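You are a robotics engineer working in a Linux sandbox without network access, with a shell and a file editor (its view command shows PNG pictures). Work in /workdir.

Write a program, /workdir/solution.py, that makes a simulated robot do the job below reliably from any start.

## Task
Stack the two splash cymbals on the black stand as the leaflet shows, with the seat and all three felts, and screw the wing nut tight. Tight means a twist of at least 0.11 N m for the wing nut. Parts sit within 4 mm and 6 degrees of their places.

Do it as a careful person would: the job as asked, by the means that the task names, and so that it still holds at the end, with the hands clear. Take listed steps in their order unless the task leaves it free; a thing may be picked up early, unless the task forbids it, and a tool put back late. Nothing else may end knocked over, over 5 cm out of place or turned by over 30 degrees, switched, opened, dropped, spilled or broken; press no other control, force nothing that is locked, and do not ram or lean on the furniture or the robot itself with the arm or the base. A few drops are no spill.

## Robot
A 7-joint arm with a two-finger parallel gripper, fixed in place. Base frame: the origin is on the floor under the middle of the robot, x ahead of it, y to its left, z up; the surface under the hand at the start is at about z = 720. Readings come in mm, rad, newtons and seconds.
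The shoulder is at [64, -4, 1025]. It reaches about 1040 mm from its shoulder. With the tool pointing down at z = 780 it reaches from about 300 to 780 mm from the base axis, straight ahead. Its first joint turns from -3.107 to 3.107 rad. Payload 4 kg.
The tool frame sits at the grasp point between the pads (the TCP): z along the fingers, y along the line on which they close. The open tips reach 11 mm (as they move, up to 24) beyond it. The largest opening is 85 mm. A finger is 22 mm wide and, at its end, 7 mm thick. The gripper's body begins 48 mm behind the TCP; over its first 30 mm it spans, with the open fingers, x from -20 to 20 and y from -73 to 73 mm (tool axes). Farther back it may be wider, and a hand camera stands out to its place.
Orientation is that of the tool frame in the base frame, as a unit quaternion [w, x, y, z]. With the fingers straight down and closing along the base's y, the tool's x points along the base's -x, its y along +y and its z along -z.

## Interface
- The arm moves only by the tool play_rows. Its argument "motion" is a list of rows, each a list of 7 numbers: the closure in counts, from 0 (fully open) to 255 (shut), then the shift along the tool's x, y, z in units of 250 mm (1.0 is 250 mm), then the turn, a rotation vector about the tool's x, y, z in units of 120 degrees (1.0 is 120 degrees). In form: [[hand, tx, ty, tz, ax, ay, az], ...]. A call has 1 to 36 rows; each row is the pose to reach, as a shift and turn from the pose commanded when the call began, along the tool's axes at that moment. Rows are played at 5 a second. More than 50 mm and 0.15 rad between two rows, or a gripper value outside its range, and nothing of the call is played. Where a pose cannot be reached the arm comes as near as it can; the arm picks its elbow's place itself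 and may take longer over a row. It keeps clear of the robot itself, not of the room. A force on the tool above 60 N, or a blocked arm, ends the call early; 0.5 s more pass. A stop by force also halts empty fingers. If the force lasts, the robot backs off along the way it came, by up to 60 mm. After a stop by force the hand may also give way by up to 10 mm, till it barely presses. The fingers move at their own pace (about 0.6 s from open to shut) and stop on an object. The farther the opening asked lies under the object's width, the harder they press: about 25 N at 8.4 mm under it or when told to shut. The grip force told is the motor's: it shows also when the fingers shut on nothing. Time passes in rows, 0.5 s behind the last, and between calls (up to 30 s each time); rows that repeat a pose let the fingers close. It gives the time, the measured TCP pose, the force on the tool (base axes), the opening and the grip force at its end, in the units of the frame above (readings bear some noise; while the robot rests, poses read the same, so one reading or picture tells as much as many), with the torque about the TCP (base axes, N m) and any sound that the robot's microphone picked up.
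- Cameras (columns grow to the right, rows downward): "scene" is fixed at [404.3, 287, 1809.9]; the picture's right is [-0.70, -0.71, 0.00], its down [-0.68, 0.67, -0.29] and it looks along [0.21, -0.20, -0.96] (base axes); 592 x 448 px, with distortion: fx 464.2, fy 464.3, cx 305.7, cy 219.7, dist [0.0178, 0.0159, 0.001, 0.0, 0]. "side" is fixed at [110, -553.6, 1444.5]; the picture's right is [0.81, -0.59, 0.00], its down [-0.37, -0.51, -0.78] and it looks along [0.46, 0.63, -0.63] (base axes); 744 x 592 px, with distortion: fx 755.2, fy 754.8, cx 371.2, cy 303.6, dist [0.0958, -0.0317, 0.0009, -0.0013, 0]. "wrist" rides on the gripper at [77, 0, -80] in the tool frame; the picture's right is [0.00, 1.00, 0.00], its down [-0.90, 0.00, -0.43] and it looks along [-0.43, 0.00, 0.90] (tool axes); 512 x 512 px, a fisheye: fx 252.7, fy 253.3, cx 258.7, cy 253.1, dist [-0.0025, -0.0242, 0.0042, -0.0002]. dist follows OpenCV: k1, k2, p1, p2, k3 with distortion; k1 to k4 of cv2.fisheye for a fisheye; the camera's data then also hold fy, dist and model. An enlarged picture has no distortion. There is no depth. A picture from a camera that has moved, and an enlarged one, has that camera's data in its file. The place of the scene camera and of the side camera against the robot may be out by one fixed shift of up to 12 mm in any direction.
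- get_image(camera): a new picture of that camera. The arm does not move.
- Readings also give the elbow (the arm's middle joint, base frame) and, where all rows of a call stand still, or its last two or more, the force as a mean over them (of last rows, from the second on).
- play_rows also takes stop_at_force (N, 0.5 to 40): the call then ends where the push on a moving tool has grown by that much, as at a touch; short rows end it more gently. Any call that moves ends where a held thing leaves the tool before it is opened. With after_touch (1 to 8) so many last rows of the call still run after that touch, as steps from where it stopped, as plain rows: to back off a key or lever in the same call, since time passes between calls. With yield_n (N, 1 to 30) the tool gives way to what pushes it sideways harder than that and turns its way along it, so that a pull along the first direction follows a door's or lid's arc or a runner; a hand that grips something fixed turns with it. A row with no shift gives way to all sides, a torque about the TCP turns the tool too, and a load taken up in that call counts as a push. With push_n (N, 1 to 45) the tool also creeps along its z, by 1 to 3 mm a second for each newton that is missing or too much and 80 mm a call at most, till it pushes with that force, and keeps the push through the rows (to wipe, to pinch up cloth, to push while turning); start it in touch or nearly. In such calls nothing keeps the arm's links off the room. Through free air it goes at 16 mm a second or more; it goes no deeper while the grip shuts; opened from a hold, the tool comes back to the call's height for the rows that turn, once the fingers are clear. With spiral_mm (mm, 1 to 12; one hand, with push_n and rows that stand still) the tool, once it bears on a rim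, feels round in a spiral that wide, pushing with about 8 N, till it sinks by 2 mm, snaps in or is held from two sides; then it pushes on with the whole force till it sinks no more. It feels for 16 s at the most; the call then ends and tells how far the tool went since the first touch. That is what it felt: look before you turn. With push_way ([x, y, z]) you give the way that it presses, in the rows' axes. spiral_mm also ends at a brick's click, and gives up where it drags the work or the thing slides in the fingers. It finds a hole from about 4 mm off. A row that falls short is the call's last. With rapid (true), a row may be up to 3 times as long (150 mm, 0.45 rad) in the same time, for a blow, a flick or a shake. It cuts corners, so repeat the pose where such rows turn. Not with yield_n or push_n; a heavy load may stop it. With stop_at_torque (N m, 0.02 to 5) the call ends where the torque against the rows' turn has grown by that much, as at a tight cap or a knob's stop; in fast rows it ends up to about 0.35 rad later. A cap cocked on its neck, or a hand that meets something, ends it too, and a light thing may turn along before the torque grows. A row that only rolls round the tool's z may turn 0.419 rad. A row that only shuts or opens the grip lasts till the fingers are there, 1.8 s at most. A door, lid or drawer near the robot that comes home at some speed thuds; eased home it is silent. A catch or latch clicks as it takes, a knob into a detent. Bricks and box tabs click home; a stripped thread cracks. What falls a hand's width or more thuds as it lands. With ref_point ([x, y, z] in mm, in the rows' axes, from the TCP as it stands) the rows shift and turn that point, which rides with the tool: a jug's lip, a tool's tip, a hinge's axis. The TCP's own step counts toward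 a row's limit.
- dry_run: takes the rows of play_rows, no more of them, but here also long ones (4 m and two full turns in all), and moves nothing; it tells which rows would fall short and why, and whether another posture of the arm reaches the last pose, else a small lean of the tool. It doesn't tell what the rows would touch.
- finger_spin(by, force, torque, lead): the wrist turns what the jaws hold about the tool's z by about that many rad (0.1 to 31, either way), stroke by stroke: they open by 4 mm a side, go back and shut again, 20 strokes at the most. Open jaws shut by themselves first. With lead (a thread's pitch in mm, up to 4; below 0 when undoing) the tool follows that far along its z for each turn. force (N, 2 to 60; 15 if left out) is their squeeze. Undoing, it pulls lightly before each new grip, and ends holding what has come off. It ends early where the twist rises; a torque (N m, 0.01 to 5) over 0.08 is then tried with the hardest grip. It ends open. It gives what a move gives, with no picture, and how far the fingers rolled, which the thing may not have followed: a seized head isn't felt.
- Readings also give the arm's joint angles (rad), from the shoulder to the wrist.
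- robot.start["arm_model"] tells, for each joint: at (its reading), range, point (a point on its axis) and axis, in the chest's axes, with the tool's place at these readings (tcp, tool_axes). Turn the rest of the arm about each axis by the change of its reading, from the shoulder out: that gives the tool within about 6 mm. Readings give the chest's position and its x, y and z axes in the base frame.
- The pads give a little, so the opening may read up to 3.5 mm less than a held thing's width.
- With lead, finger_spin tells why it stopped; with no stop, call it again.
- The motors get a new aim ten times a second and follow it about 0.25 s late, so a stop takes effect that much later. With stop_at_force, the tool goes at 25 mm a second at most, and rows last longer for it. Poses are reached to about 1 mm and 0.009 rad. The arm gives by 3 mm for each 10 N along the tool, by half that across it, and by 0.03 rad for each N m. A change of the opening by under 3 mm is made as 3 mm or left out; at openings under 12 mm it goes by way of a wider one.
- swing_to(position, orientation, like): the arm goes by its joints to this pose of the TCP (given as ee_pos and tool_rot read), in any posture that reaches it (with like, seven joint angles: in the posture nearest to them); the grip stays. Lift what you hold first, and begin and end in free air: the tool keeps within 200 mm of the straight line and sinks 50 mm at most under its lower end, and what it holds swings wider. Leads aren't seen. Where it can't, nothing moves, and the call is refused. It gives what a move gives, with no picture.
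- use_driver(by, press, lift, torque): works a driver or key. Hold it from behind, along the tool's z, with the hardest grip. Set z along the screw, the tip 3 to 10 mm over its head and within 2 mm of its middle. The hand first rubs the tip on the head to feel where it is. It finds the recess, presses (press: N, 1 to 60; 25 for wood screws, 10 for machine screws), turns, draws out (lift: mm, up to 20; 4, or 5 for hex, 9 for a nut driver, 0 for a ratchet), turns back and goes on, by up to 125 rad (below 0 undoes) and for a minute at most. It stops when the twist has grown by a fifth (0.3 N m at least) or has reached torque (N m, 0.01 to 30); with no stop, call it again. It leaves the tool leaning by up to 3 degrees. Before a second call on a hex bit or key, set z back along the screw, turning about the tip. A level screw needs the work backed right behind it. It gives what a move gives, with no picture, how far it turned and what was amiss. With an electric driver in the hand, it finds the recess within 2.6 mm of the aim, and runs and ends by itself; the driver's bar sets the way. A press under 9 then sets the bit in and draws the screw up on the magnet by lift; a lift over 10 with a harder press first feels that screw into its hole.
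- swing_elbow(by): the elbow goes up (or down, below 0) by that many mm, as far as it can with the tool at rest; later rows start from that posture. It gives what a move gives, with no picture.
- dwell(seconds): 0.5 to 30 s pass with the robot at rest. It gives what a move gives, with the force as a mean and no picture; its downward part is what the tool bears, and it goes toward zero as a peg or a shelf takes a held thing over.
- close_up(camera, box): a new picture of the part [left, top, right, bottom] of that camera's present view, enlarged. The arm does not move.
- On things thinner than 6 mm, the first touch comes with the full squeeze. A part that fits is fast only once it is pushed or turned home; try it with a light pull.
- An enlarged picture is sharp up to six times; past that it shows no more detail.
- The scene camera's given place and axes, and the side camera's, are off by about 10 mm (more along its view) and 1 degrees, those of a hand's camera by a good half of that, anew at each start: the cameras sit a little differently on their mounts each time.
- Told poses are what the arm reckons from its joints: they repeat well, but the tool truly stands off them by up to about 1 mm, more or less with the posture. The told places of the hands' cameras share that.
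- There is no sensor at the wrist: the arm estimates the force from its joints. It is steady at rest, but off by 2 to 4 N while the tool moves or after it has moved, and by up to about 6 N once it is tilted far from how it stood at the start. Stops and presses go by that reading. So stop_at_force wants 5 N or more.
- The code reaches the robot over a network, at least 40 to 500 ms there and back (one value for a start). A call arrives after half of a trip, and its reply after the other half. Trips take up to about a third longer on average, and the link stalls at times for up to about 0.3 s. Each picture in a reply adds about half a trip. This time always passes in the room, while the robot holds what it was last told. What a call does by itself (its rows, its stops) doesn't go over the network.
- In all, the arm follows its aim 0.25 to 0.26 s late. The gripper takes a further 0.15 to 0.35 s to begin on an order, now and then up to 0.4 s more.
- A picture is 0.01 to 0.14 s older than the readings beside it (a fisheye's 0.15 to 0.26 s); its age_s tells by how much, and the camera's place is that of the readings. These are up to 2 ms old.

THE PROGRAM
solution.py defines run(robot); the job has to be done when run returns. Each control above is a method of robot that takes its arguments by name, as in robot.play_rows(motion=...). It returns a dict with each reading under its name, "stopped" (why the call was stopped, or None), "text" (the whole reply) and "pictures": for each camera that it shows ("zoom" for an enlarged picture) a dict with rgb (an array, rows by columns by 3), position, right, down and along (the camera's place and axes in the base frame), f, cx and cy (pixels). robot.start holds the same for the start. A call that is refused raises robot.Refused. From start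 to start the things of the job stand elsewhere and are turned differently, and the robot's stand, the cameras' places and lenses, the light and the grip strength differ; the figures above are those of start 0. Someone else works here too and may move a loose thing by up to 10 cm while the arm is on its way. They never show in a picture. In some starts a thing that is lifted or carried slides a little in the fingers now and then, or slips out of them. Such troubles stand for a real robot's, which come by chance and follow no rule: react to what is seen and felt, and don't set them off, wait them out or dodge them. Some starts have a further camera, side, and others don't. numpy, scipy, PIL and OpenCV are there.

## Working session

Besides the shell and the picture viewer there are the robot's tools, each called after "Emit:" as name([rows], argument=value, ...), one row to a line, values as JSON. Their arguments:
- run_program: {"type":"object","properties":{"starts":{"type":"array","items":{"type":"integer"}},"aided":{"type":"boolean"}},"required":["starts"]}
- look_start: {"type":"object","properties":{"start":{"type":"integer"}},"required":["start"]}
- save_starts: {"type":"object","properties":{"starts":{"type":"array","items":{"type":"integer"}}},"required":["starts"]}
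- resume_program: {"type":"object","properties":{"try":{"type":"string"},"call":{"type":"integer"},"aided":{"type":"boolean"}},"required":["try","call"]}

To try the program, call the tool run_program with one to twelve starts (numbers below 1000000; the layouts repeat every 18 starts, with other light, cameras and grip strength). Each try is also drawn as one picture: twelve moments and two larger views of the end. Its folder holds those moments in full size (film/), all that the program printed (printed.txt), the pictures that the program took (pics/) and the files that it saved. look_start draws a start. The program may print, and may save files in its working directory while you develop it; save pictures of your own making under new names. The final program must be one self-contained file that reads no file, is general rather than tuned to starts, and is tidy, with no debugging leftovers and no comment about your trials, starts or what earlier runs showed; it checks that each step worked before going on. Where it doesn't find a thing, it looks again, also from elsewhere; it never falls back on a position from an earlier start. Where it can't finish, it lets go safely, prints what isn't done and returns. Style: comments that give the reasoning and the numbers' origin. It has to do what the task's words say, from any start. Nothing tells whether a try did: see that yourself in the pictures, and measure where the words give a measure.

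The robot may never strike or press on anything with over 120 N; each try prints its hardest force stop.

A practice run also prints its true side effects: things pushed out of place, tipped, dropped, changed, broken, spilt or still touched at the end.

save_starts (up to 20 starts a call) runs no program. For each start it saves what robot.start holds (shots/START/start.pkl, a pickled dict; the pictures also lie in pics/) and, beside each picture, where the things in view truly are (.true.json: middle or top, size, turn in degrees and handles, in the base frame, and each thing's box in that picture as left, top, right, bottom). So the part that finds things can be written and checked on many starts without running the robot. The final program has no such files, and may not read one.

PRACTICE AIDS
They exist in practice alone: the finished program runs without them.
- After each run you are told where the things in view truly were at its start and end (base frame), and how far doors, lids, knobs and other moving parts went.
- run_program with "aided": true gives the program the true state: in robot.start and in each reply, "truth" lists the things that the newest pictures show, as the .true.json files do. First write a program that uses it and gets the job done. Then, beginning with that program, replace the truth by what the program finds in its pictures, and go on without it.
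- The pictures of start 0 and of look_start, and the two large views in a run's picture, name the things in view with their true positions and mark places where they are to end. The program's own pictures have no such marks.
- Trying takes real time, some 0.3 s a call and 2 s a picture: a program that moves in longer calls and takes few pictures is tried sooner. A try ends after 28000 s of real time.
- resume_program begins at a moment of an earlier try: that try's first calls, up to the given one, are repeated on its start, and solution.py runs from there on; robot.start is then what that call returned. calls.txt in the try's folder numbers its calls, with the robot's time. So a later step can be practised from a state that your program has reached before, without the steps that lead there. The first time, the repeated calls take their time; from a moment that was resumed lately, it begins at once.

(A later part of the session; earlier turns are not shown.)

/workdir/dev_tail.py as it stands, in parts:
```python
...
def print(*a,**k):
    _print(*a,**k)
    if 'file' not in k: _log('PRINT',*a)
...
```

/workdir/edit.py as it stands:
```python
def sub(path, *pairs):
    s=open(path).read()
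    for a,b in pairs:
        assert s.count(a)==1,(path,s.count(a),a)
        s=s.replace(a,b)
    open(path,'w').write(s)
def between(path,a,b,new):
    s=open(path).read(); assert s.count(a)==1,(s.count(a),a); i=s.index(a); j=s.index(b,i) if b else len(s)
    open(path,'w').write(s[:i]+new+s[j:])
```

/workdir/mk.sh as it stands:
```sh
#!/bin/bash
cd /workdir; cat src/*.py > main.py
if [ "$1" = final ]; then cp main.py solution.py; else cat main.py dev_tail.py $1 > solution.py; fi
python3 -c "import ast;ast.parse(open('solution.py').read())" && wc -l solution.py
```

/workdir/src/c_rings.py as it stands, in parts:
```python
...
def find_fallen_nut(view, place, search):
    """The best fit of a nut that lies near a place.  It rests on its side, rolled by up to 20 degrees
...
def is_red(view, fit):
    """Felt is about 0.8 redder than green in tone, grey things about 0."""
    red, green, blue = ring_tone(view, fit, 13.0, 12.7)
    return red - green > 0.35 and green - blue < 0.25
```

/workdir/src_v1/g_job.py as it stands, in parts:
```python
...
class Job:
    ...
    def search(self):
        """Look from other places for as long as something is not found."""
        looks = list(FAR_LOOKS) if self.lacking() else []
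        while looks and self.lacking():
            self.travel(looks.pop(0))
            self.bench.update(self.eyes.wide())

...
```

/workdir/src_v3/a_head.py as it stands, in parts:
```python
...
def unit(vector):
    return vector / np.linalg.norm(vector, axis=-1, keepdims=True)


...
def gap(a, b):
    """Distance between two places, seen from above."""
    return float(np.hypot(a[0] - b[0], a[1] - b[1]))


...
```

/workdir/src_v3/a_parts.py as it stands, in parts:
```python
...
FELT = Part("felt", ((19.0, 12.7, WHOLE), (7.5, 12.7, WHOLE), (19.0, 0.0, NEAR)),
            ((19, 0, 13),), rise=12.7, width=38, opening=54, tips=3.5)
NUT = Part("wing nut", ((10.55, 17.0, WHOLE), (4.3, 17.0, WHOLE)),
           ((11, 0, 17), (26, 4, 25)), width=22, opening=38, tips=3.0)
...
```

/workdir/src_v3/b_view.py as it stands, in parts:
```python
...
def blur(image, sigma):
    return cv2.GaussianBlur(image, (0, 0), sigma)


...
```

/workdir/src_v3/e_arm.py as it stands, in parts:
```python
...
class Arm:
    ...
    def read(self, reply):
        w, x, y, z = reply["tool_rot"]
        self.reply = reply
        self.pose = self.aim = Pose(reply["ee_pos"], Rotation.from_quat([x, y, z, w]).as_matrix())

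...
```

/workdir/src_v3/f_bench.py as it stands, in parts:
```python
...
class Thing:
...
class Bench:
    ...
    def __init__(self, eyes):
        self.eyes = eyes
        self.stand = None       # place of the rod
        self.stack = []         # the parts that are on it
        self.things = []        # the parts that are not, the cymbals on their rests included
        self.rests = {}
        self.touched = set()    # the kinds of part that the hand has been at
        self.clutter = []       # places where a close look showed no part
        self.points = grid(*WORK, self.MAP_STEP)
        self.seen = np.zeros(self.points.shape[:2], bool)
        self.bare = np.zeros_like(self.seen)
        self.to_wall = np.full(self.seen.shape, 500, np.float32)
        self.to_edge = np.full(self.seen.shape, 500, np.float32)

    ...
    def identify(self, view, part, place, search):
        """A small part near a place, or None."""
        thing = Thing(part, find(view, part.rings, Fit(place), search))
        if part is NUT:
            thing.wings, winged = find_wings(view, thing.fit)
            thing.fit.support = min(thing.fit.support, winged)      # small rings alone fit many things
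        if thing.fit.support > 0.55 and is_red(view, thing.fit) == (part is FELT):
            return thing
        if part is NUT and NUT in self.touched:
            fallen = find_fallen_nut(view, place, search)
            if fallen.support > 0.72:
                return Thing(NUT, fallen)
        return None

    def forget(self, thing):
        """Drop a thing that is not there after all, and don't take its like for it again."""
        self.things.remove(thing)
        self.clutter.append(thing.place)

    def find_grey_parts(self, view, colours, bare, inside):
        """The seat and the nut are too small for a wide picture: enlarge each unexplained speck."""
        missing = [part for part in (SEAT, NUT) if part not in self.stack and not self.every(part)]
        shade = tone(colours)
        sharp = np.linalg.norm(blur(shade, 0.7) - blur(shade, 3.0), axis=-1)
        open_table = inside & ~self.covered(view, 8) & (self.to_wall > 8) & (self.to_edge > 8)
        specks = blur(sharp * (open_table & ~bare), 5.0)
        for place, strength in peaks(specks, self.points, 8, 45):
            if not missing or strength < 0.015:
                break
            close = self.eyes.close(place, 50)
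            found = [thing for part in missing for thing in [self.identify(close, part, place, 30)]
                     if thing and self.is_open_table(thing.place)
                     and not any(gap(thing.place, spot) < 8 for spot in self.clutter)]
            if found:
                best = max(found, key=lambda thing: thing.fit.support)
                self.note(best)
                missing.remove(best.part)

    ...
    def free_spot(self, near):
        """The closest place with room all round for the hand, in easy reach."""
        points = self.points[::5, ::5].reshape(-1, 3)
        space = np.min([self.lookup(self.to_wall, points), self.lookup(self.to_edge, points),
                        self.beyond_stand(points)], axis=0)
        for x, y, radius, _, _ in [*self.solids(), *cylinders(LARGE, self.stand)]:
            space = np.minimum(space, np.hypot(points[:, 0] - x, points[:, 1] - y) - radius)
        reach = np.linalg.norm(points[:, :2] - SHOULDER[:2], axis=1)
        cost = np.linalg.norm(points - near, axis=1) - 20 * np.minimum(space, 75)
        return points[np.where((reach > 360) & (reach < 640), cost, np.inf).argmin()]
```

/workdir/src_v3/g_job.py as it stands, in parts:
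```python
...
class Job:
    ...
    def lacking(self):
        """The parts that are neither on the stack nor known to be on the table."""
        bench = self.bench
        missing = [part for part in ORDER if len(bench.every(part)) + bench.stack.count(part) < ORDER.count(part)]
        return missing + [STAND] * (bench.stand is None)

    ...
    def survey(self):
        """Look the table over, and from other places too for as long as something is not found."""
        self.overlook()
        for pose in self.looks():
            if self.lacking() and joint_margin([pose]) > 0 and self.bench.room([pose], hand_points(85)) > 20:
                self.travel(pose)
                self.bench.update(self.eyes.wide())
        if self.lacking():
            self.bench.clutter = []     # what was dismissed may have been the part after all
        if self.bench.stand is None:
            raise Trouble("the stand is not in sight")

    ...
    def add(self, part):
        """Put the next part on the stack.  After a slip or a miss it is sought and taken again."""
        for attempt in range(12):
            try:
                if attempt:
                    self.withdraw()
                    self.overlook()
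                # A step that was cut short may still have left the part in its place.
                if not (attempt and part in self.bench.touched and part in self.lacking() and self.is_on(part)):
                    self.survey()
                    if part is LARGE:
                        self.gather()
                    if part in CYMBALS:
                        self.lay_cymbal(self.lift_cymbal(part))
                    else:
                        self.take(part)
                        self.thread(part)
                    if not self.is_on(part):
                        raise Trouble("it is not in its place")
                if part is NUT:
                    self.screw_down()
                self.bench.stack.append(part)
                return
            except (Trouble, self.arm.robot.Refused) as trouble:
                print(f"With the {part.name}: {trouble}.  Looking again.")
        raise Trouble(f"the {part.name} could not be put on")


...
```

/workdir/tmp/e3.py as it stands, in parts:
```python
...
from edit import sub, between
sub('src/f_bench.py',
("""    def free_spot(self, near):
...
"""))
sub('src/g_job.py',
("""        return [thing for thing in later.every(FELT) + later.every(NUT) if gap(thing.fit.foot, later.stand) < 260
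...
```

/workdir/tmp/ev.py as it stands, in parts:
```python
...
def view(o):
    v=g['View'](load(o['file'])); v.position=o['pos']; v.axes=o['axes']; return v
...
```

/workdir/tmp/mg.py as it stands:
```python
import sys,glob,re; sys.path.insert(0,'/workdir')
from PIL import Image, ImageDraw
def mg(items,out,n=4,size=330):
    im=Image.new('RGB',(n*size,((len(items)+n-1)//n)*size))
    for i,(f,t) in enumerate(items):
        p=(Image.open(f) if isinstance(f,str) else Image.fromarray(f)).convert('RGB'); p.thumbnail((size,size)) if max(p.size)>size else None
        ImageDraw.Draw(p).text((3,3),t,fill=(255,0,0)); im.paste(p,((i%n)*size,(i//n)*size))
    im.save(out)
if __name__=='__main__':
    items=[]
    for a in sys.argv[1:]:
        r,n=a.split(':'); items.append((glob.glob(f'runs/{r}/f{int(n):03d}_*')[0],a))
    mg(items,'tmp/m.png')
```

```bash
cd /workdir && python3 - <<'E'
from edit import sub
sub('src/f_bench.py',
("""        if thing.fit.support > 0.55 and is_red(view, thing.fit) == (part is FELT):
            return thing
        if part is NUT and NUT in self.touched:
            fallen = find_fallen_nut(view, place, search)
            if fallen.support > 0.72:
                return Thing(NUT, fallen)
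        return None
""","""        if part is NUT and NUT in self.touched and thing.fit.support < 0.75:
            fallen = find_fallen_nut(view, place, search)
            if fallen.support > max(thing.fit.support, 0.64):       # other things give up to 0.63
                return Thing(NUT, fallen)
        return thing if thing.fit.support > 0.55 and is_red(view, thing.fit) == (part is FELT) else None
"""),
("""        \"\"\"Drop a thing that is not there after all, and don't take its like for it again.\"\"\"
        self.things.remove(thing)
        self.clutter.append(thing.place)
""","""        \"\"\"Drop a thing that is not there after all, and pass over its place in the next search.\"\"\"
        self.things.remove(thing)
        self.dismissed = thing.place
"""),
("        self.clutter = []       # places where a close look showed no part\n",
 "        self.dismissed = None   # the last place where a close look showed no part\n"),
("""        specks = blur(sharp * (open_table & ~bare), 5.0)
""","""        steep = unit(view.position - self.points)[..., 2] > 0.56     # under 34 degrees, any edge looks like a part
        specks = blur(sharp * (open_table & steep & ~bare), 5.0)
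"""),
("""                     and not any(gap(thing.place, spot) < 8 for spot in self.clutter)]
""","""                     and (self.dismissed is None or gap(thing.place, self.dismissed) > 8)]
"""),
("20 * np.minimum(space, 75)","20 * np.minimum(space, 95)"))
sub('src/g_job.py',
("""        if self.lacking():
            self.bench.clutter = []     # what was dismissed may have been the part after all
""","""        self.bench.dismissed = None     # it may have been the part after all
"""),
("for attempt in range(12):","for attempt in range(15):"))
E
sed -n '/def survey/,/the small parts/p' src/g_job.py
```

```text
    def survey(self):
        """Look the table over, and from other places too for as long as something is not found."""
        self.overlook()
        for pose in self.looks():
            if self.lacking() and joint_margin([pose]) > 0 and self.bench.room([pose], hand_points(85)) > 20:
                self.travel(pose)
                self.bench.update(self.eyes.wide())
        self.bench.dismissed = None     # it may have been the part after all
        if self.bench.stand is None:
            raise Trouble("the stand is not in sight")

    # ------------------------------------------------------------ the small parts
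```

```bash
cd /workdir && ./mk.sh x_drop2.py
```

```text
1783 solution.py
```

Emit:
run_program(starts=[71,83,87,76,40,42,44,45], aided=true)

```text
start 71: the program ran to its end; ended at 3788 s after 1807 calls; force stops 0; side effects: stack nut was dropped, not set down; picture: runs/026_start71/film.png
truly, at the start (base frame, mm): cymbal stand middle [555.0, 65.0, 795.0], turned -102.0 degrees; cymbal seat middle [407.0, 298.0, 743.0], turned 34.0 degrees; cymbal felt middle [728.0, 108.0, 726.0], turned 174.0 degrees; large splash cymbal middle [530.0, 331.0, 780.0], turned -95.0 degrees; cymbal felt middle [430.0, 5.0, 726.0], turned -108.0 degrees; small splash cymbal middle [587.0, -249.0, 781.0], turned -91.0 degrees; cymbal felt middle [430.0, 172.0, 726.0], turned -30.0 degrees; wing nut middle [586.0, -164.0, 732.0], turned 14.0 degrees; cymbal rest middle [587.0, -249.0, 760.0], turned -91.0 degrees
truly, at the end (base frame, mm): cymbal stand middle [587.0, 144.0, 795.0], turned -104.0 degrees; cymbal seat middle [588.0, 144.0, 828.0], turned -137.0 degrees; cymbal felt middle [587.0, 143.0, 819.0], turned -76.0 degrees; large splash cymbal middle [587.0, 144.0, 816.0], turned -99.0 degrees; cymbal felt middle [588.0, 143.0, 834.0], turned -88.0 degrees; small splash cymbal middle [587.0, 143.0, 832.0], turned -72.0 degrees; cymbal felt middle [588.0, 143.0, 848.0], turned -152.0 degrees; wing nut middle [557.0, 97.0, 748.0], turned -29.0 degrees; leaflet middle [784.0, 403.0, 853.0], turned -80.0 degrees; cymbal rest middle [530.0, 331.0, 760.0], turned -95.0 degrees
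With the seat: the seat has moved.  Looking again.
DROPPED at [ 672. -294.] 860
With the wing nut: stopped in row 7: the held thing left the tool; the commanded pose is now the measured one.  Looking again.
DROPPED at [475.  24.] 800
With the wing nut: the arm fell short of its pose.  Looking again.
With the wing nut: the wing nut has moved.  Looking again.
With the wing nut: the wing nut has moved.  Looking again.
With the wing nut: stopped in row 5: the held thing left the tool; the commanded pose is now the measured one.  Looking again.
With the wing nut: the wing nut has moved.  Looking again.
With the wing nut: stopped in row 6: the held thing left the tool; the commanded pose is now the measured one.  Looking again.
With the wing nut: the wing nut has moved.  Looking again.
With the wing nut: the wing nut has moved.  Looking again.
DROPPED at [517.  -7.] 860
With the wing nut: no wing nut is in sight and in reach.  Looking again.
With the wing nut: no wing nut is in sight and in reach.  Looking again.
With the wing nut: no wing nut is in sight and in reach.  Looking again.
With the wing nut: no wing nut is in sight and in reach.  Looking again.
With the wing nut: no wing nut is in sight and in reach.  Looking again.
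With the wing nut: no wing nut is in sight and in reach.  Looking again.
With the wing nut: no wing nut is in sight and in reach.  Looking again.
With the wing nut: no wing nut is in sight and in reach.  Looking again.
With the wing nut: no wing nut is in sight and in reach.  Looking again.
With the wing nut: no wing nut is in sight and in reach.  Looking again.
With the wing nut: no wing nut is in sight and in reach.  Looking again.
With the wing nut: no wing nut is in sight and in reach.  Looking again.
With the wing nut: no wing nut is in sight and in reach.  Looking again.
With the wing nut: no wing nut is in sight and in reach.  Looking again.
With the wing nut: the wing nut is no longer where it was.  Looking again.
FAILED the wing nut could not be put on

start 83: the program ran to its end; ended at 2794 s after 1332 calls; force stops 0; side effects: stack nut was dropped, not set down; picture: runs/026_start83/film.png
truly, at the start (base frame, mm): cymbal stand middle [651.0, -36.0, 795.0], turned -97.0 degrees; cymbal seat middle [480.0, -145.0, 743.0], turned -117.0 degrees; cymbal felt middle [487.0, 35.0, 726.0], turned -144.0 degrees; large splash cymbal middle [620.0, 219.0, 780.0], turned -109.0 degrees; cymbal felt middle [835.0, -122.0, 726.0], turned 157.0 degrees; small splash cymbal middle [638.0, -361.0, 781.0], turned -101.0 degrees; cymbal felt middle [788.0, 81.0, 726.0], turned -139.0 degrees; wing nut middle [670.0, -194.0, 732.0], turned 111.0 degrees; cymbal rest middle [638.0, -361.0, 760.0], turned -101.0 degrees; cymbal rest middle [620.0, 219.0, 760.0], turned -109.0 degrees
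truly, at the end (base frame, mm): cymbal stand middle [651.0, -36.0, 795.0], turned -97.0 degrees; cymbal seat middle [651.0, -36.0, 828.0], turned -104.0 degrees; cymbal felt middle [650.0, -35.0, 819.0], turned -149.0 degrees; large splash cymbal middle [651.0, -36.0, 816.0], turned -114.0 degrees; cymbal felt middle [651.0, -35.0, 834.0], turned 55.0 degrees; small splash cymbal middle [651.0, -37.0, 832.0], turned -98.0 degrees; cymbal felt middle [652.0, -36.0, 848.0], turned 108.0 degrees; wing nut middle [308.0, -240.0, 731.0], turned 0.0 degrees; cymbal rest middle [620.0, 219.0, 760.0], turned -109.0 degrees
With the felt: the felt has moved.  Looking again.
With the felt: the felt has moved.  Looking again.
With the felt: the felt has moved.  Looking again.
DROPPED at [686. 149.] 920
With the wing nut: the wing nut has moved.  Looking again.
With the wing nut: the wing nut has moved.  Looking again.
With the wing nut: stopped in row 8: the held thing left the tool; the commanded pose is now the measured one.  Looking again.
With the wing nut: the wing nut has moved.  Looking again.
With the wing nut: the wing nut has moved.  Looking again.
DROPPED at [530. 145.] 830
DROPPED at [537.  81.] 830
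DROPPED at [ 498. -110.] 920
With the wing nut: no wing nut is in sight and in reach.  Looking again.
With the wing nut: no wing nut is in sight and in reach.  Looking again.
With the wing nut: no wing nut is in sight and in reach.  Looking again.
With the wing nut: no wing nut is in sight and in reach.  Looking again.
With the wing nut: no wing nut is in sight and in reach.  Looking again.
With the wing nut: no wing nut is in sight and in reach.  Looking again.
With the wing nut: no wing nut is in sight and in reach.  Looking again.
With the wing nut: no wing nut is in sight and in reach.  Looking again.
With the wing nut: no wing nut is in sight and in reach.  Looking again.
With the wing nut: no wing nut is in sight and in reach.  Looking again.
With the wing nut: no wing nut is in sight and in reach.  Looking again.
With the wing nut: no wing nut is in sight and in reach.  Looking again.
With the wing nut: no wing nut is in sight and in reach.  Looking again.
With the wing nut: no wing nut is in sight and in reach.  Looking again.
With the wing nut: no wing nut is in sight and in reach.  Looking again.
FAILED the wing nut could not be put on

start 87: the program ran to its end; ended at 1097 s after 505 calls; force stops 0; side effects: none; picture: runs/026_start87/film.png
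truly, at the start (base frame, mm): cymbal stand middle [595.0, -60.0, 795.0], turned -94.0 degrees; cymbal seat middle [568.0, 115.0, 743.0], turned 26.0 degrees; cymbal felt middle [752.0, -174.0, 726.0], turned 16.0 degrees; large splash cymbal middle [743.0, 255.0, 780.0], turned -83.0 degrees; cymbal felt middle [565.0, -181.0, 726.0], turned -164.0 degrees; small splash cymbal middle [627.0, -342.0, 781.0], turned -83.0 degrees; cymbal felt middle [728.0, -249.0, 726.0], turned -75.0 degrees; wing nut middle [777.0, -56.0, 732.0], turned 178.0 degrees
truly, at the end (base frame, mm): cymbal stand middle [647.0, 5.0, 795.0], turned -92.0 degrees; cymbal seat middle [646.0, 5.0, 828.0], turned 19.0 degrees; cymbal felt middle [646.0, 5.0, 848.0], turned 39.0 degrees; large splash cymbal middle [646.0, 5.0, 816.0], turned -83.0 degrees; cymbal felt middle [647.0, 5.0, 819.0], turned 171.0 degrees; small splash cymbal middle [646.0, 4.0, 832.0], turned -73.0 degrees; cymbal felt middle [647.0, 5.0, 834.0], turned -69.0 degrees; wing nut middle [651.0, -192.0, 732.0], turned -63.0 degrees; cymbal rest middle [627.0, -344.0, 760.0], turned -83.0 degrees
With the felt: the held thing left the tool; the commanded pose is now the measured one.  Looking again.
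DROPPED at [ 586. -248.] 860
DROPPED at [546. 139.] 860
With the wing nut: stopped in row 8: the held thing left the tool; the commanded pose is now the measured one.  Looking again.
DROPPED at [ 561. -149.] 830
DROPPED at [ 562. -234.] 920
With the wing nut: stopped in row 4: the held thing left the tool; the commanded pose is now the measured one.  Looking again.
With the wing nut: stopped in row 4: the held thing left the tool; the commanded pose is now the measured one.  Looking again.
With the wing nut: stopped in row 6: the held thing left the tool; the commanded pose is now the measured one.  Looking again.
With the wing nut: no free way for the hand.  Looking again.
With the wing nut: no free way for the hand.  Looking again.
With the wing nut: no free way for the hand.  Looking again.
With the wing nut: no free way for the hand.  Looking again.
With the wing nut: no free way for the hand.  Looking again.
With the wing nut: no free way for the hand.  Looking again.
With the wing nut: no free way for the hand.  Looking again.
With the wing nut: no free way for the hand.  Looking again.
With the wing nut: no free way for the hand.  Looking again.
With the wing nut: no free way for the hand.  Looking again.
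With the wing nut: no free way for the hand.  Looking again.
With the wing nut: no free way for the hand.  Looking again.
FAILED the wing nut could not be put on

start 76: the program ran to its end; ended at 1333 s after 671 calls; force stops 0; side effects: stack nut was dropped, not set down; picture: runs/026_start76/film.png
truly, at the start (base frame, mm): cymbal stand middle [681.0, -7.0, 795.0], turned -95.0 degrees; cymbal seat middle [761.0, 128.0, 743.0], turned 107.0 degrees; cymbal felt middle [848.0, -40.0, 726.0], turned 19.0 degrees; large splash cymbal middle [717.0, 258.0, 780.0], turned -116.0 degrees; cymbal felt middle [545.0, 9.0, 726.0], turned -102.0 degrees; small splash cymbal middle [587.0, -208.0, 781.0], turned -96.0 degrees; cymbal felt middle [573.0, 208.0, 726.0], turned -6.0 degrees; wing nut middle [689.0, 141.0, 732.0], turned 153.0 degrees; cymbal rest middle [717.0, 258.0, 760.0], turned -116.0 degrees
truly, at the end (base frame, mm): cymbal stand middle [681.0, -7.0, 795.0], turned -95.0 degrees; cymbal seat middle [680.0, -7.0, 828.0], turned 58.0 degrees; cymbal felt middle [680.0, -7.0, 819.0], turned 52.0 degrees; large splash cymbal middle [681.0, -7.0, 815.0], turned -117.0 degrees; cymbal felt middle [681.0, -7.0, 833.0], turned 101.0 degrees; small splash cymbal middle [680.0, -8.0, 831.0], turned -97.0 degrees; cymbal felt middle [680.0, -7.0, 848.0], turned -24.0 degrees; wing nut middle [681.0, -7.0, 867.0], turned -36.0 degrees; cymbal rest middle [587.0, -208.0, 760.0], turned -96.0 degrees
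With the wing nut: the wing nut is no longer where it was.  Looking again.
DROPPED at [533.  70.] 800
With the wing nut: stopped in row 8: the held thing left the tool; the commanded pose is now the measured one.  Looking again.
DROPPED at [603. 281.] 860
With the wing nut: stopped in row 5: the held thing left the tool; the commanded pose is now the measured one.  Looking again.
DROPPED at [ 591. -323.] 800
DROPPED at [542. -25.] 890
DROPPED at [685. 147.] 830
DONE

start 40: the program ran to its end; ended at 2008 s after 983 calls; force stops 0; side effects: stack nut was dropped, not set down; picture: runs/026_start40/film.png
truly, at the start (base frame, mm): cymbal stand middle [681.0, -7.0, 795.0], turned -95.0 degrees; cymbal seat middle [761.0, 128.0, 743.0], turned 107.0 degrees; cymbal felt middle [848.0, -40.0, 726.0], turned 19.0 degrees; large splash cymbal middle [717.0, 258.0, 780.0], turned -116.0 degrees; cymbal felt middle [545.0, 9.0, 726.0], turned -102.0 degrees; small splash cymbal middle [587.0, -208.0, 781.0], turned -96.0 degrees; cymbal felt middle [573.0, 208.0, 726.0], turned -6.0 degrees; wing nut middle [689.0, 141.0, 732.0], turned 153.0 degrees; cymbal rest middle [587.0, -208.0, 760.0], turned -96.0 degrees
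truly, at the end (base frame, mm): cymbal stand middle [681.0, -7.0, 795.0], turned -95.0 degrees; cymbal seat middle [681.0, -7.0, 828.0], turned 58.0 degrees; cymbal felt middle [680.0, -7.0, 819.0], turned 52.0 degrees; large splash cymbal middle [681.0, -8.0, 816.0], turned -117.0 degrees; cymbal felt middle [680.0, -7.0, 834.0], turned 95.0 degrees; small splash cymbal middle [680.0, -8.0, 832.0], turned -96.0 degrees; cymbal felt middle [681.0, -8.0, 848.0], turned -52.0 degrees; wing nut middle [551.0, -200.0, 748.0], turned -119.0 degrees; cymbal rest middle [589.0, -208.0, 760.0], turned -96.0 degrees
DROPPED at [ 673. -268.] 920
DROPPED at [539.  -3.] 800
DROPPED at [620. 134.] 890
With the wing nut: the wing nut has moved.  Looking again.
With the wing nut: the wing nut has moved.  Looking again.
With the wing nut: the wing nut has moved.  Looking again.
With the wing nut: the wing nut has moved.  Looking again.
DROPPED at [ 715. -221.] 830
DROPPED at [ 490. -218.] 920
With the wing nut: no wing nut is in sight and in reach.  Looking again.
With the wing nut: no wing nut is in sight and in reach.  Looking again.
With the wing nut: no wing nut is in sight and in reach.  Looking again.
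With the wing nut: no wing nut is in sight and in reach.  Looking again.
With the wing nut: no wing nut is in sight and in reach.  Looking again.
With the wing nut: no wing nut is in sight and in reach.  Looking again.
With the wing nut: no wing nut is in sight and in reach.  Looking again.
With the wing nut: no wing nut is in sight and in reach.  Looking again.
With the wing nut: no wing nut is in sight and in reach.  Looking again.
With the wing nut: no wing nut is in sight and in reach.  Looking again.
With the wing nut: no wing nut is in sight and in reach.  Looking again.
With the wing nut: no wing nut is in sight and in reach.  Looking again.
With the wing nut: no wing nut is in sight and in reach.  Looking again.
With the wing nut: no wing nut is in sight and in reach.  Looking again.
With the wing nut: no wing nut is in sight and in reach.  Looking again.
Traceback (most recent call last):
  File "solution.py", line 1751, in run
    try: _run(_Rob(robot))
         ~~~~^^^^^^^^^^^^^
  File "solution.py", line 1783, in _run
    job.add(NUT); print('DONE'); job.withdraw(); job.travel(OVERLOOK)
    ~~~~~~~^^^^^
  File "solution.py", line 1643, in add
    raise Trouble(f"the {part.name} could not be put on")
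<run_path>.Trouble: the wing nut could not be put on

start 42: the program ran to its end; ended at 1082 s after 589 calls; force stops 0; side effects: stack nut was dropped, not set down; picture: runs/026_start42/film.png
truly, at the start (base frame, mm): cymbal stand middle [642.0, 75.0, 795.0], turned -103.0 degrees; cymbal seat middle [476.0, 37.0, 743.0], turned 171.0 degrees; cymbal felt middle [414.0, -95.0, 726.0], turned -23.0 degrees; large splash cymbal middle [630.0, 398.0, 780.0], turned -126.0 degrees; cymbal felt middle [479.0, -98.0, 726.0], turned -3.0 degrees; small splash cymbal middle [700.0, -224.0, 781.0], turned -78.0 degrees; cymbal felt middle [576.0, 242.0, 726.0], turned -25.0 degrees; wing nut middle [642.0, -99.0, 732.0], turned 129.0 degrees; cymbal rest middle [630.0, 398.0, 760.0], turned -126.0 degrees
truly, at the end (base frame, mm): cymbal stand middle [643.0, 75.0, 795.0], turned -103.0 degrees; cymbal seat middle [643.0, 75.0, 828.0], turned 168.0 degrees; cymbal felt middle [643.0, 75.0, 819.0], turned -14.0 degrees; large splash cymbal middle [643.0, 75.0, 815.0], turned -132.0 degrees; cymbal felt middle [644.0, 74.0, 833.0], turned 20.0 degrees; small splash cymbal middle [643.0, 74.0, 831.0], turned -79.0 degrees; cymbal felt middle [644.0, 75.0, 848.0], turned -71.0 degrees; wing nut middle [643.0, 75.0, 867.0], turned 144.0 degrees
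DROPPED at [551. -81.] 890
DROPPED at [549. 231.] 830
With the wing nut: stopped in row 9: the held thing left the tool; the commanded pose is now the measured one.  Looking again.
With the wing nut: the wing nut is no longer where it was.  Looking again.
DROPPED at [ 594. -266.] 830
DROPPED at [671. 225.] 920
DROPPED at [516. 146.] 890
DONE

start 44: the program ran to its end; ended at 1517 s after 681 calls; force stops 0; side effects: none; picture: runs/026_start44/film.png
truly, at the start (base frame, mm): cymbal stand middle [633.0, 9.0, 795.0], turned -93.0 degrees; cymbal seat middle [468.0, -88.0, 743.0], turned 169.0 degrees; cymbal felt middle [604.0, 246.0, 726.0], turned 46.0 degrees; large splash cymbal middle [498.0, 246.0, 780.0], turned -72.0 degrees; cymbal felt middle [782.0, -108.0, 726.0], turned -118.0 degrees; small splash cymbal middle [570.0, -287.0, 781.0], turned -92.0 degrees; cymbal felt middle [675.0, -133.0, 726.0], turned 83.0 degrees; wing nut middle [333.0, -193.0, 732.0], turned 66.0 degrees; cymbal rest middle [498.0, 246.0, 760.0], turned -72.0 degrees; pin cap middle [461.0, 735.0, 726.0], turned -90.0 degrees
truly, at the end (base frame, mm): cymbal stand middle [632.0, 9.0, 795.0], turned -93.0 degrees; cymbal seat middle [632.0, 9.0, 828.0], turned 174.0 degrees; cymbal felt middle [631.0, 10.0, 833.0], turned 34.0 degrees; large splash cymbal middle [631.0, 10.0, 815.0], turned -87.0 degrees; cymbal felt middle [632.0, 10.0, 847.0], turned -125.0 degrees; small splash cymbal middle [632.0, 9.0, 831.0], turned -82.0 degrees; cymbal felt middle [631.0, 9.0, 819.0], turned 81.0 degrees; wing nut middle [632.0, 9.0, 866.0], turned 172.0 degrees; cymbal rest middle [498.0, 246.0, 760.0], turned -72.0 degrees
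DROPPED at [ 568. -187.] 890
DROPPED at [ 485. -104.] 800
With the wing nut: stopped in row 4: the held thing left the tool; the commanded pose is now the measured one.  Looking again.
DROPPED at [527. 325.] 830
DROPPED at [ 603. -174.] 830
With the wing nut: stopped in row 8: the held thing left the tool; the commanded pose is now the measured one.  Looking again.
With the wing nut: stopped in row 6: the held thing left the tool; the commanded pose is now the measured one.  Looking again.
With the wing nut: stopped in row 6: the held thing left the tool; the commanded pose is now the measured one.  Looking again.
DROPPED at [566. 165.] 830
DONE

start 45: the program ran to its end; ended at 2789 s after 1189 calls; force stops 0; side effects: none; picture: runs/026_start45/film.png
truly, at the start (base frame, mm): cymbal stand middle [711.0, 27.0, 795.0], turned -98.0 degrees; cymbal seat middle [455.0, 236.0, 743.0], turned 101.0 degrees; cymbal felt middle [564.0, 67.0, 726.0], turned -95.0 degrees; large splash cymbal middle [517.0, 408.0, 780.0], turned -97.0 degrees; cymbal felt middle [555.0, -39.0, 726.0], turned 130.0 degrees; small splash cymbal middle [548.0, -189.0, 781.0], turned -81.0 degrees; cymbal felt middle [469.0, 30.0, 726.0], turned 131.0 degrees; wing nut middle [378.0, -103.0, 732.0], turned 129.0 degrees; cymbal rest middle [548.0, -189.0, 760.0], turned -81.0 degrees
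truly, at the end (base frame, mm): cymbal stand middle [711.0, 27.0, 795.0], turned -98.0 degrees; cymbal seat middle [711.0, 27.0, 828.0], turned 69.0 degrees; cymbal felt middle [711.0, 28.0, 848.0], turned 129.0 degrees; large splash cymbal middle [711.0, 26.0, 816.0], turned -112.0 degrees; cymbal felt middle [711.0, 26.0, 834.0], turned 100.0 degrees; small splash cymbal middle [711.0, 26.0, 832.0], turned -82.0 degrees; cymbal felt middle [711.0, 27.0, 819.0], turned 131.0 degrees; wing nut middle [690.0, 209.0, 736.0], turned 113.0 degrees; leaflet middle [782.0, 345.0, 853.0], turned -84.0 degrees; cymbal rest middle [517.0, 408.0, 760.0], turned -97.0 degrees
DROPPED at [576. 194.] 830
DROPPED at [ 653. -129.] 830
DROPPED at [602. 131.] 830
DROPPED at [599. 173.] 890
With the wing nut: no wing nut is in sight and in reach.  Looking again.
With the wing nut: no wing nut is in sight and in reach.  Looking again.
With the wing nut: no wing nut is in sight and in reach.  Looking again.
With the wing nut: no wing nut is in sight and in reach.  Looking again.
With the wing nut: no wing nut is in sight and in reach.  Looking again.
With the wing nut: no wing nut is in sight and in reach.  Looking again.
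With the wing nut: no wing nut is in sight and in reach.  Looking again.
With the wing nut: no wing nut is in sight and in reach.  Looking again.
With the wing nut: no wing nut is in sight and in reach.  Looking again.
With the wing nut: no wing nut is in sight and in reach.  Looking again.
With the wing nut: no wing nut is in sight and in reach.  Looking again.
With the wing nut: no wing nut is in sight and in reach.  Looking again.
With the wing nut: no wing nut is in sight and in reach.  Looking again.
With the wing nut: no wing nut is in sight and in reach.  Looking again.
With the wing nut: no wing nut is in sight and in reach.  Looking again.
FAILED the wing nut could not be put on
```

```bash
cd /workdir && for s in 71 87; do echo == $s; f=runs/026_start$s/log.txt; grep -n "TRUE cymbal stand" $f | tr -s ' ' | cut -c1-80 | awk '{k=$6 $7; print}' | head -8; n=$(grep -n "TRUE cymbal stand" $f | awk '{gsub(/[\[\],]/,""); x=$(NF-8); if (NR==1) x0=x; if ((x-x0)^2>100) {print $1; exit}}' | cut -d: -f1);  sed -n "$((n-5)),$((n+1))p" $f | tr -s ' '| cut -c1-150; done; echo; f=runs/026_start87/log.txt; n=$(grep -n "no free way" $f | head -1 | cut -d: -f1); sed -n "$((n-9)),$((n+8))p" $f | grep -v "TEXT\|close_up" | tr -s ' ' | cut -c1-170
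```

```text
== 71
2: 7.7 TRUE cymbal stand [555.0, 65.0, 795.0] tilt 0 yaw -102.0 [720.0, 871.0]
24: 25.7 TRUE cymbal stand [587.0, 144.0, 796.0] tilt 0 yaw -104.0 [720.0, 871.0
224: 169.0 TRUE cymbal stand [587.0, 144.0, 795.0] tilt 0 yaw -104.0 [720.0, 871
 7.7 FIND f005 identify<find_grey_parts<update seat [413.7 288.4 720. ] d [ 7.7 -9.6 0. ] tilt 0.0 sup 0.73
 7.7 BENCH [559.9 62.9 720. ] [('large', [533.0, 322.0], 0.0), ('small', [591.0, -246.0], 0.0), ('felt', [729.0, 104.0], 0.0), ('felt', [436.0, 3.0], 
 15.0 #7 swing<<genexpr><travel 0 p [519.8, -60.4, 939.8] F [0.3, 0.0, -1.6] Tz 0.0 w 85.2 0.1 q3/7 -0.035 1.691 
 15.0 #8 get_image wrist wide<prepare<_run
 25.7 #9 swing<<genexpr><travel 0 p [520.2, 60.4, 940.2] F [-0.6, -0.2, -0.9] Tz -0.02 w 85.2 0.0 q3/7 0.035 -1.677 
 25.7 TRUE cymbal stand [587.0, 144.0, 796.0] tilt 0 yaw -104.0 [720.0, 871.0]
 25.7 TRUE leaflet [784.0, 403.0, 853.0] tilt 0 yaw -80.0 [720.0, 985.0]
== 87
2: 8.0 TRUE cymbal stand [595.0, -60.0, 795.0] tilt 0 yaw -94.0 [720.0, 871.0]
20: 17.4 TRUE cymbal stand [629.0, -17.0, 796.0] tilt 0 yaw -93.0 [720.0, 871.0]
22: 17.4 TRUE cymbal stand [638.0, -6.0, 796.0] tilt 0 yaw -94.0 [720.0, 871.0]
24: 28.8 TRUE cymbal stand [647.0, 5.0, 796.0] tilt 0 yaw -92.0 [720.0, 871.0]
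356: 301.7 TRUE cymbal stand [647.0, 5.0, 795.0] tilt 0 yaw -92.0 [720.0, 871.0]
 8.0 FIND f003 identify<find_grey_parts<update nut [575.9 136.6 720. ] d [-0.1 -1.4 0. ] tilt 0.0 sup 0.53
 8.0 #5 close_up wrist [242, 50, 315, 124] close<find_grey_parts<update
 8.0 FIND f004 identify<find_grey_parts<update nut [769.2 -40.2 720. ] d [-4.8 -0.2 0. ] tilt 0.0 sup 0.94
 8.0 BENCH [593. -43.8 720. ] [('large', [740.0, 266.0], 0.0), ('small', [623.0, -319.0], 0.0), ('felt', [564.0, -163.0], 0.0), ('felt', [724.0, -229.
 17.4 #6 swing<<genexpr><travel 0 p [520.0, -60.4, 940.2] F [-0.9, -0.5, 0.0] Tz 0.06 w 85.1 0.0 q3/7 -0.03 1.691 
 17.4 TRUE cymbal stand [629.0, -17.0, 796.0] tilt 0 yaw -93.0 [720.0, 871.0]
 17.4 #7 get_image wrist wide<prepare<_run

1084.8 TRUE wing nut [650.0, -234.0, 775.0] tilt 90 yaw 148.0 [757.0, 792.0]
1084.8 PLAN_YAW (array([ 650., -190., 723.]), 45, 16, -1.569, True) 40 cpu 0.0
1090.8 #502 move<put_down<take 25 p [644.5, -196.1, 760.1] F [-1.1, -0.2, 2.4] Tz -0.03 w 49.6 28.3 q3/7 -1.447 1.045 
1090.8 TRUE wing nut [654.0, -189.0, 750.0] tilt 16 yaw -63.0 [733.0, 767.0]
1092.3 #503 feel<put_down<take 3 {'stop_at_force': 6.0} p [644.4, -195.7, 745.0] F [-2.2, 0.0, 1.3] Tz -0.16 w 49.6 28.1 q3/7 -1.433 1.061 
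1092.3 TRUE wing nut [654.0, -189.0, 735.0] tilt 16 yaw -63.0 [718.0, 752.0]
1094.2 #504 grip<let_go<put_down 3 p [644.5, -195.5, 745.1] F [-2.1, 0.3, 2.7] Tz -0.11 w 66.6 0.1 q3/7 -1.433 1.059 
1094.2 TRUE wing nut [651.0, -192.0, 732.0] tilt 0 yaw -63.0 [720.0, 745.0]
1096.3 #505 move<rise<put_down 6 p [644.1, -195.8, 936.2] F [-0.4, -0.3, 1.5] Tz 0.1 w 66.6 0.1 q3/7 -1.592 0.841 
1096.3 PRINT With the wing nut: no free way for the hand. Looking again.
1096.3 PRINT With the wing nut: no free way for the hand. Looking again.
1096.3 PRINT With the wing nut: no free way for the hand. Looking again.
1096.3 PRINT With the wing nut: no free way for the hand. Looking again.
1096.3 PRINT With the wing nut: no free way for the hand. Looking again.
1096.3 PRINT With the wing nut: no free way for the hand. Looking again.
1096.3 PRINT With the wing nut: no free way for the hand. Looking again.
1096.3 PRINT With the wing nut: no free way for the hand. Looking again.
1096.3 PRINT With the wing nut: no free way for the hand. Looking again.
```

```bash
cd /workdir && cat > tmp/rel.py <<'E'
import re,sys,glob
for f in sorted(sum([glob.glob(f'runs/{p}*/log.txt') for p in sys.argv[1:]],[])):
    L=open(f).read().split('\n'); last=None; out=[]
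    for i,l in enumerate(L):
        m=re.search(r'TRUE wing nut \[(.*?)\] tilt (\d+) yaw \S+ \[(.*?),',l)
        if m: last=(float(m.group(3))-720,int(m.group(2)))
        if 'grip<let_go<drop' in l or ('grip<let_go<put_down' in l and last and last[0]>-30):
            T=[re.search(r'TRUE wing nut \[(.*?)\] tilt (\d+)',x) for x in L[i+1:i+4]]; T=[t for t in T if t]
            thud=any('thud' in x for x in L[i:i+3])
            if T or 'drop' in l: out.append('%s%d%s'%('D' if '<drop' in l else 'p',last[0],'!' if thud else ''))
        if 'left the tool' in l and 'PRINT' in l and 'nut' in l: out.append('slip')
    print(f[5:16],' '.join(out))
E
python3 tmp/rel.py 025 026
```

```text
025_start40 p1 D50 p-5 D140! p-3 D81 D82 p7
025_start42 D112! slip
025_start44 D112!
025_start45 D112! p0 p-1 D171!
025_start46 D141! p2 D111! D82 D139! p-2 D82 p0
025_start49 p0 D51 p1 p-2 D141! p-11 p0 D82! p3 slip D51 D111 p0
025_start71 
025_start76 p0 D79
025_start83 D171! slip p-1 D46 p0 D110!
025_start87 slip slip
026_start40 p0 D171! p-1 D51 p-1 D143! p5 p1 p0 D81 p-1 D171!
026_start42 D140! p0 D81! slip p-7 p1 D82 p0 D173! p1 D142!
026_start44 D142! p3 D52 p5 p1 slip p0 D82 p4 p0 D82! p1 slip p3 p-2 slip p-1 slip D81!
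026_start45 D82 p1 D81 p0 D82 p1 p-3 D141!
026_start71 p0 D111 p0 slip D51 p7 p2 p2 D51 p4 slip slip p1 p3 D111!
026_start76 p0 p0 D52 p0 slip p2 p1 p0 D110! p1 slip p1 D51 p2 p1 D141! p0 D82! p0
026_start83 D169! p0 slip p-1 D80 p0 D82 p-4 D172!
026_start87 p0 D112! p0 p2 D110! p0 slip p0 D82 D172! p7 p6 slip slip p3 slip p-2
```

```bash
cd /workdir && cat > tmp/mv.py <<'E'
import re,sys,glob
for f in sorted(sum([glob.glob(f'runs/{p}*/log.txt') for p in sys.argv[1:]],[])):
    L=open(f).read().split('\n'); true={}; 
    for i,l in enumerate(L):
        m=re.search(r'TRUE (wing nut|cymbal felt|cymbal seat) (\[.*?\] tilt \d+ yaw \S+)',l)
        if m: true[m.group(1).split()[1]]=m.group(2)
        if 'PRINT' in l and ('has moved' in l or 'no longer' in l) and 'cymbal has' not in l:
            j=max(k for k in range(i) if ' GRIP ' in L[k]); part=re.search(r': the (wing )?(\w+)',l).group(2)
            S=[re.sub(r'\s+',' ',re.sub(r'.*(FIND|FALLEN) (f\d+) \S+','\\2',x)) for x in L[j:i] if 'sight<' in x and ('FIND' in x or 'FALLEN' in x)]
            S=[s for s in S if not('nut [' in s and float(s.split()[-1])<0.55)]
            G=[x for x in L[j-3:j+1] if ' GRIP ' in x][-1]
            print(f[5:16],part,'moved' if 'moved' in l else 'gone',true.get(part) if part!='felt' else '','|',re.sub(r'\s+',' ',G[14:].split('array')[0])[-32:],'|',' ; '.join(S).replace(' 731. ','').replace(' 720. ','')[:150])
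E
python3 tmp/mv.py 026
```

```text
026_start40 nut moved [589.0, 146.0, 730.0] tilt 134 yaw 175.0 |  nut [588.7 156.2 739.1] (5, 9,  | f149 [588.8 147.6] dir -96 tilt 125 sup 0.83 ; f151 [588.9 148.4] dir -95 tilt 140 sup 0.77
026_start40 nut moved [589.0, 146.0, 730.0] tilt 134 yaw 175.0 | nut [589.5 156.1 740.1] (5, 11,  | f155 [588.5 147.6] dir -97 tilt 125 sup 0.85
026_start40 nut moved [589.0, 146.0, 730.0] tilt 134 yaw 175.0 |  nut [589.7 157.4 737.9] (5, 9,  | f159 [588.9 147.6] dir -97 tilt 125 sup 0.84 ; f161 [588.6 148.7] dir -96 tilt 140 sup 0.76
026_start40 nut moved [589.0, 146.0, 730.0] tilt 134 yaw 175.0 | nut [589.3 156.4 740.2] (5, 12,  | f165 [588.7 147.5] dir -96 tilt 125 sup 0.85
026_start42 nut gone [532.0, 145.0, 732.0] tilt 0 yaw 166.0 | nut [487.4 191.3 720. ] (0, 22,  | f183 [475.9 207.6] dir -134 tilt 83 sup 0.15
026_start71 seat moved [407.0, 298.0, 743.0] tilt 0 yaw 34.0 | eat [411.5 303.1 720. ] (0, 13,  | f020 seat [409.9 296.] d [-1.6 -7.1 0. ] tilt 0.0 sup 0.87
026_start71 nut moved [666.0, -278.0, 731.0] tilt 90 yaw -75.0 | ut [ 673.5 -276.7 731. ] (5, 8,  | f192 [ 669.7 -279.8] dir -165 tilt 90 sup 0.78
026_start71 nut moved [549.0, -388.0, 732.0] tilt 0 yaw -48.0 | t [ 541.3 -385.9 720. ] (0, 44,  | f203 nut [ 548.7 -388.3] d [ 7.4 -2.4 0. ] tilt 0.0 sup 0.94
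026_start71 nut moved [559.0, -379.0, 732.0] tilt 0 yaw -89.0 | t [ 551.6 -376.9 720. ] (0, 59,  | f213 nut [ 560.2 -378.5] d [ 8.6 -1.6 0. ] tilt 0.0 sup 0.92
026_start71 nut moved [562.0, -375.0, 731.0] tilt 90 yaw -39.0 |  [ 546.6 -384.7 730.9] (15, 21,  | f237 nut [ 566. -371. 720.] d [12.2 4.1 0. ] tilt 0.0 sup 0.64 ; f238 [ 560.2 -378.] dir 47 tilt 89 sup 0.85
026_start71 nut moved [553.0, -387.0, 732.0] tilt 0 yaw -31.0 | t [ 545.7 -385.6 720. ] (0, 40,  | f251 nut [ 553.6 -387.3] d [ 7.9 -1.7 0. ] tilt 0.0 sup 0.97
026_start71 nut gone [557.0, 97.0, 748.0] tilt 79 yaw -29.0 | nut [938.6 182.9 720. ] (58, 6,  | f2205 [926.9 176.] dir 150 tilt 95 sup 0.27
026_start76 nut gone [616.0, 117.0, 732.0] tilt 0 yaw 178.0 | nut [599.7 169.4 720. ] (0, 27,  | f130 [581.8 185.9] dir -139 tilt 76 sup 0.15
026_start83 felt moved  | t [ 671.4 -191.3 720. ] (0, 22,  | f034 felt [ 835.4 -123.3] d [-0.1 -9. 0. ] tilt 0.0 sup 0.88
026_start83 felt moved  | felt [786.2 85.1 720. ] (25, 9,  | f067 felt [ 834.6 -123.1] d [-1.8 -7. 0. ] tilt 0.0 sup 0.87
026_start83 felt moved  | felt [786.3 85.6 720. ] (25, 9,  | f070 felt [ 834.8 -123.1] d [-1.8 -7. 0. ] tilt 0.0 sup 0.88
026_start83 nut moved [804.0, 363.0, 731.0] tilt 90 yaw 112.0 | ut [809.9 372.7 731. ] (50, 28,  | f136 [806.5 362.1] dir -160 tilt 90 sup 0.83
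026_start83 nut moved [582.0, 369.0, 732.0] tilt 0 yaw -97.0 | nut [575.8 370.2 720. ] (0, 75,  | f146 nut [583.9 370.6] d [8.1 0.3 0. ] tilt 0.0 sup 0.89
026_start83 nut moved [620.0, 364.0, 731.0] tilt 90 yaw -82.0 | nut [601.8 365.1 730.5] (0, 39,  | f156 [620.2 363.2] dir 8 tilt 89 sup 0.79
026_start83 nut moved [581.0, 375.0, 732.0] tilt 0 yaw -113.0 | nut [574.9 376.4 720. ] (0, 65,  | f166 nut [583.2 376.1] d [ 8.2 -0.4 0. ] tilt 0.0 sup 0.88
```

```bash
cd /workdir && for s in 83 45 40 71; do f=runs/026_start$s/log.txt; n=$(grep -n "DROPPED" $f | tail -1 | cut -d: -f1); echo == $s; sed -n "$((n-6)),\$p" $f | grep "TRUE wing" | tail -1| tr -s ' '; sed -n "$n,\$p" $f | grep "GRIP\|FALLEN f.*sup 0\.\(6[4-9]\|[7-9]\)" | tr -s ' ' | cut -d' ' -f3- | cut -c1-100 | head -3; done; grep "pin cap\|leaflet" runs/026_start45/log.txt | head -2; python3 - <<'E'
import sys; sys.path.insert(0,'tmp')
from mg import mg
import glob
mg([(sorted(glob.glob(f'runs/026_start{s}/pics/*_wrist.png'))[-k],str(s)) for s,k in ((83,1),(45,1),(40,1),(71,1))]+[(f'runs/026_start{s}/map.png',str(s)) for s in (83,45)],'tmp/m.png',3,512)
E
```

```text
== 83
 719.3 TRUE wing nut [308.0, -240.0, 731.0] tilt 90 yaw 0.0 [705.0, 756.0]
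GRIP wing nut [1084.7 59.6 720. ] None
GRIP wing nut [1084.7 59.6 720. ] None
f436 identify<find_grey_parts<update [ 300. -242.5 731. ] dir -90 tilt 87 sup 0.68
== 45
 580.5 TRUE wing nut [690.0, 209.0, 736.0] tilt 54 yaw 113.0 [719.0, 754.0]
FALLEN f177 identify<find_grey_parts<update [693.4 211.9 731. ] dir 22 tilt 69 sup 0.68
GRIP wing nut [926.5 236. 720. ] None
GRIP wing nut [926.5 236. 720. ] None
== 40
 875.7 TRUE wing nut [551.0, -200.0, 748.0] tilt 83 yaw -119.0 [730.0, 766.0]
FALLEN f235 identify<find_grey_parts<update [ 555.2 -207.5 731. ] dir -28 tilt 81 sup 0.91
GRIP wing nut [ 544.7 -202. 729.1] None
FALLEN f240 identify<find_grey_parts<update [ 555.2 -207.5 731. ] dir -28 tilt 81 sup 0.91
== 71
 928.2 TRUE wing nut [557.0, 97.0, 748.0] tilt 79 yaw -29.0 [729.0, 766.0]
FALLEN f292 identify<find_grey_parts<update [939.2 181.3 731. ] dir -3 tilt 77 sup 0.64
GRIP wing nut [927.5 182. 728.4] None
f365 identify<find_grey_parts<update [250.3 47.3 731. ] dir 79 tilt 88 sup 0.66
  26.1       TRUE leaflet [782.0, 345.0, 853.0] tilt 0 yaw -84.0 [720.0, 985.0]
 117.4       TRUE pin cap [411.0, 835.0, 726.0] tilt 0 yaw -90.0 [720.0, 733.0]
```

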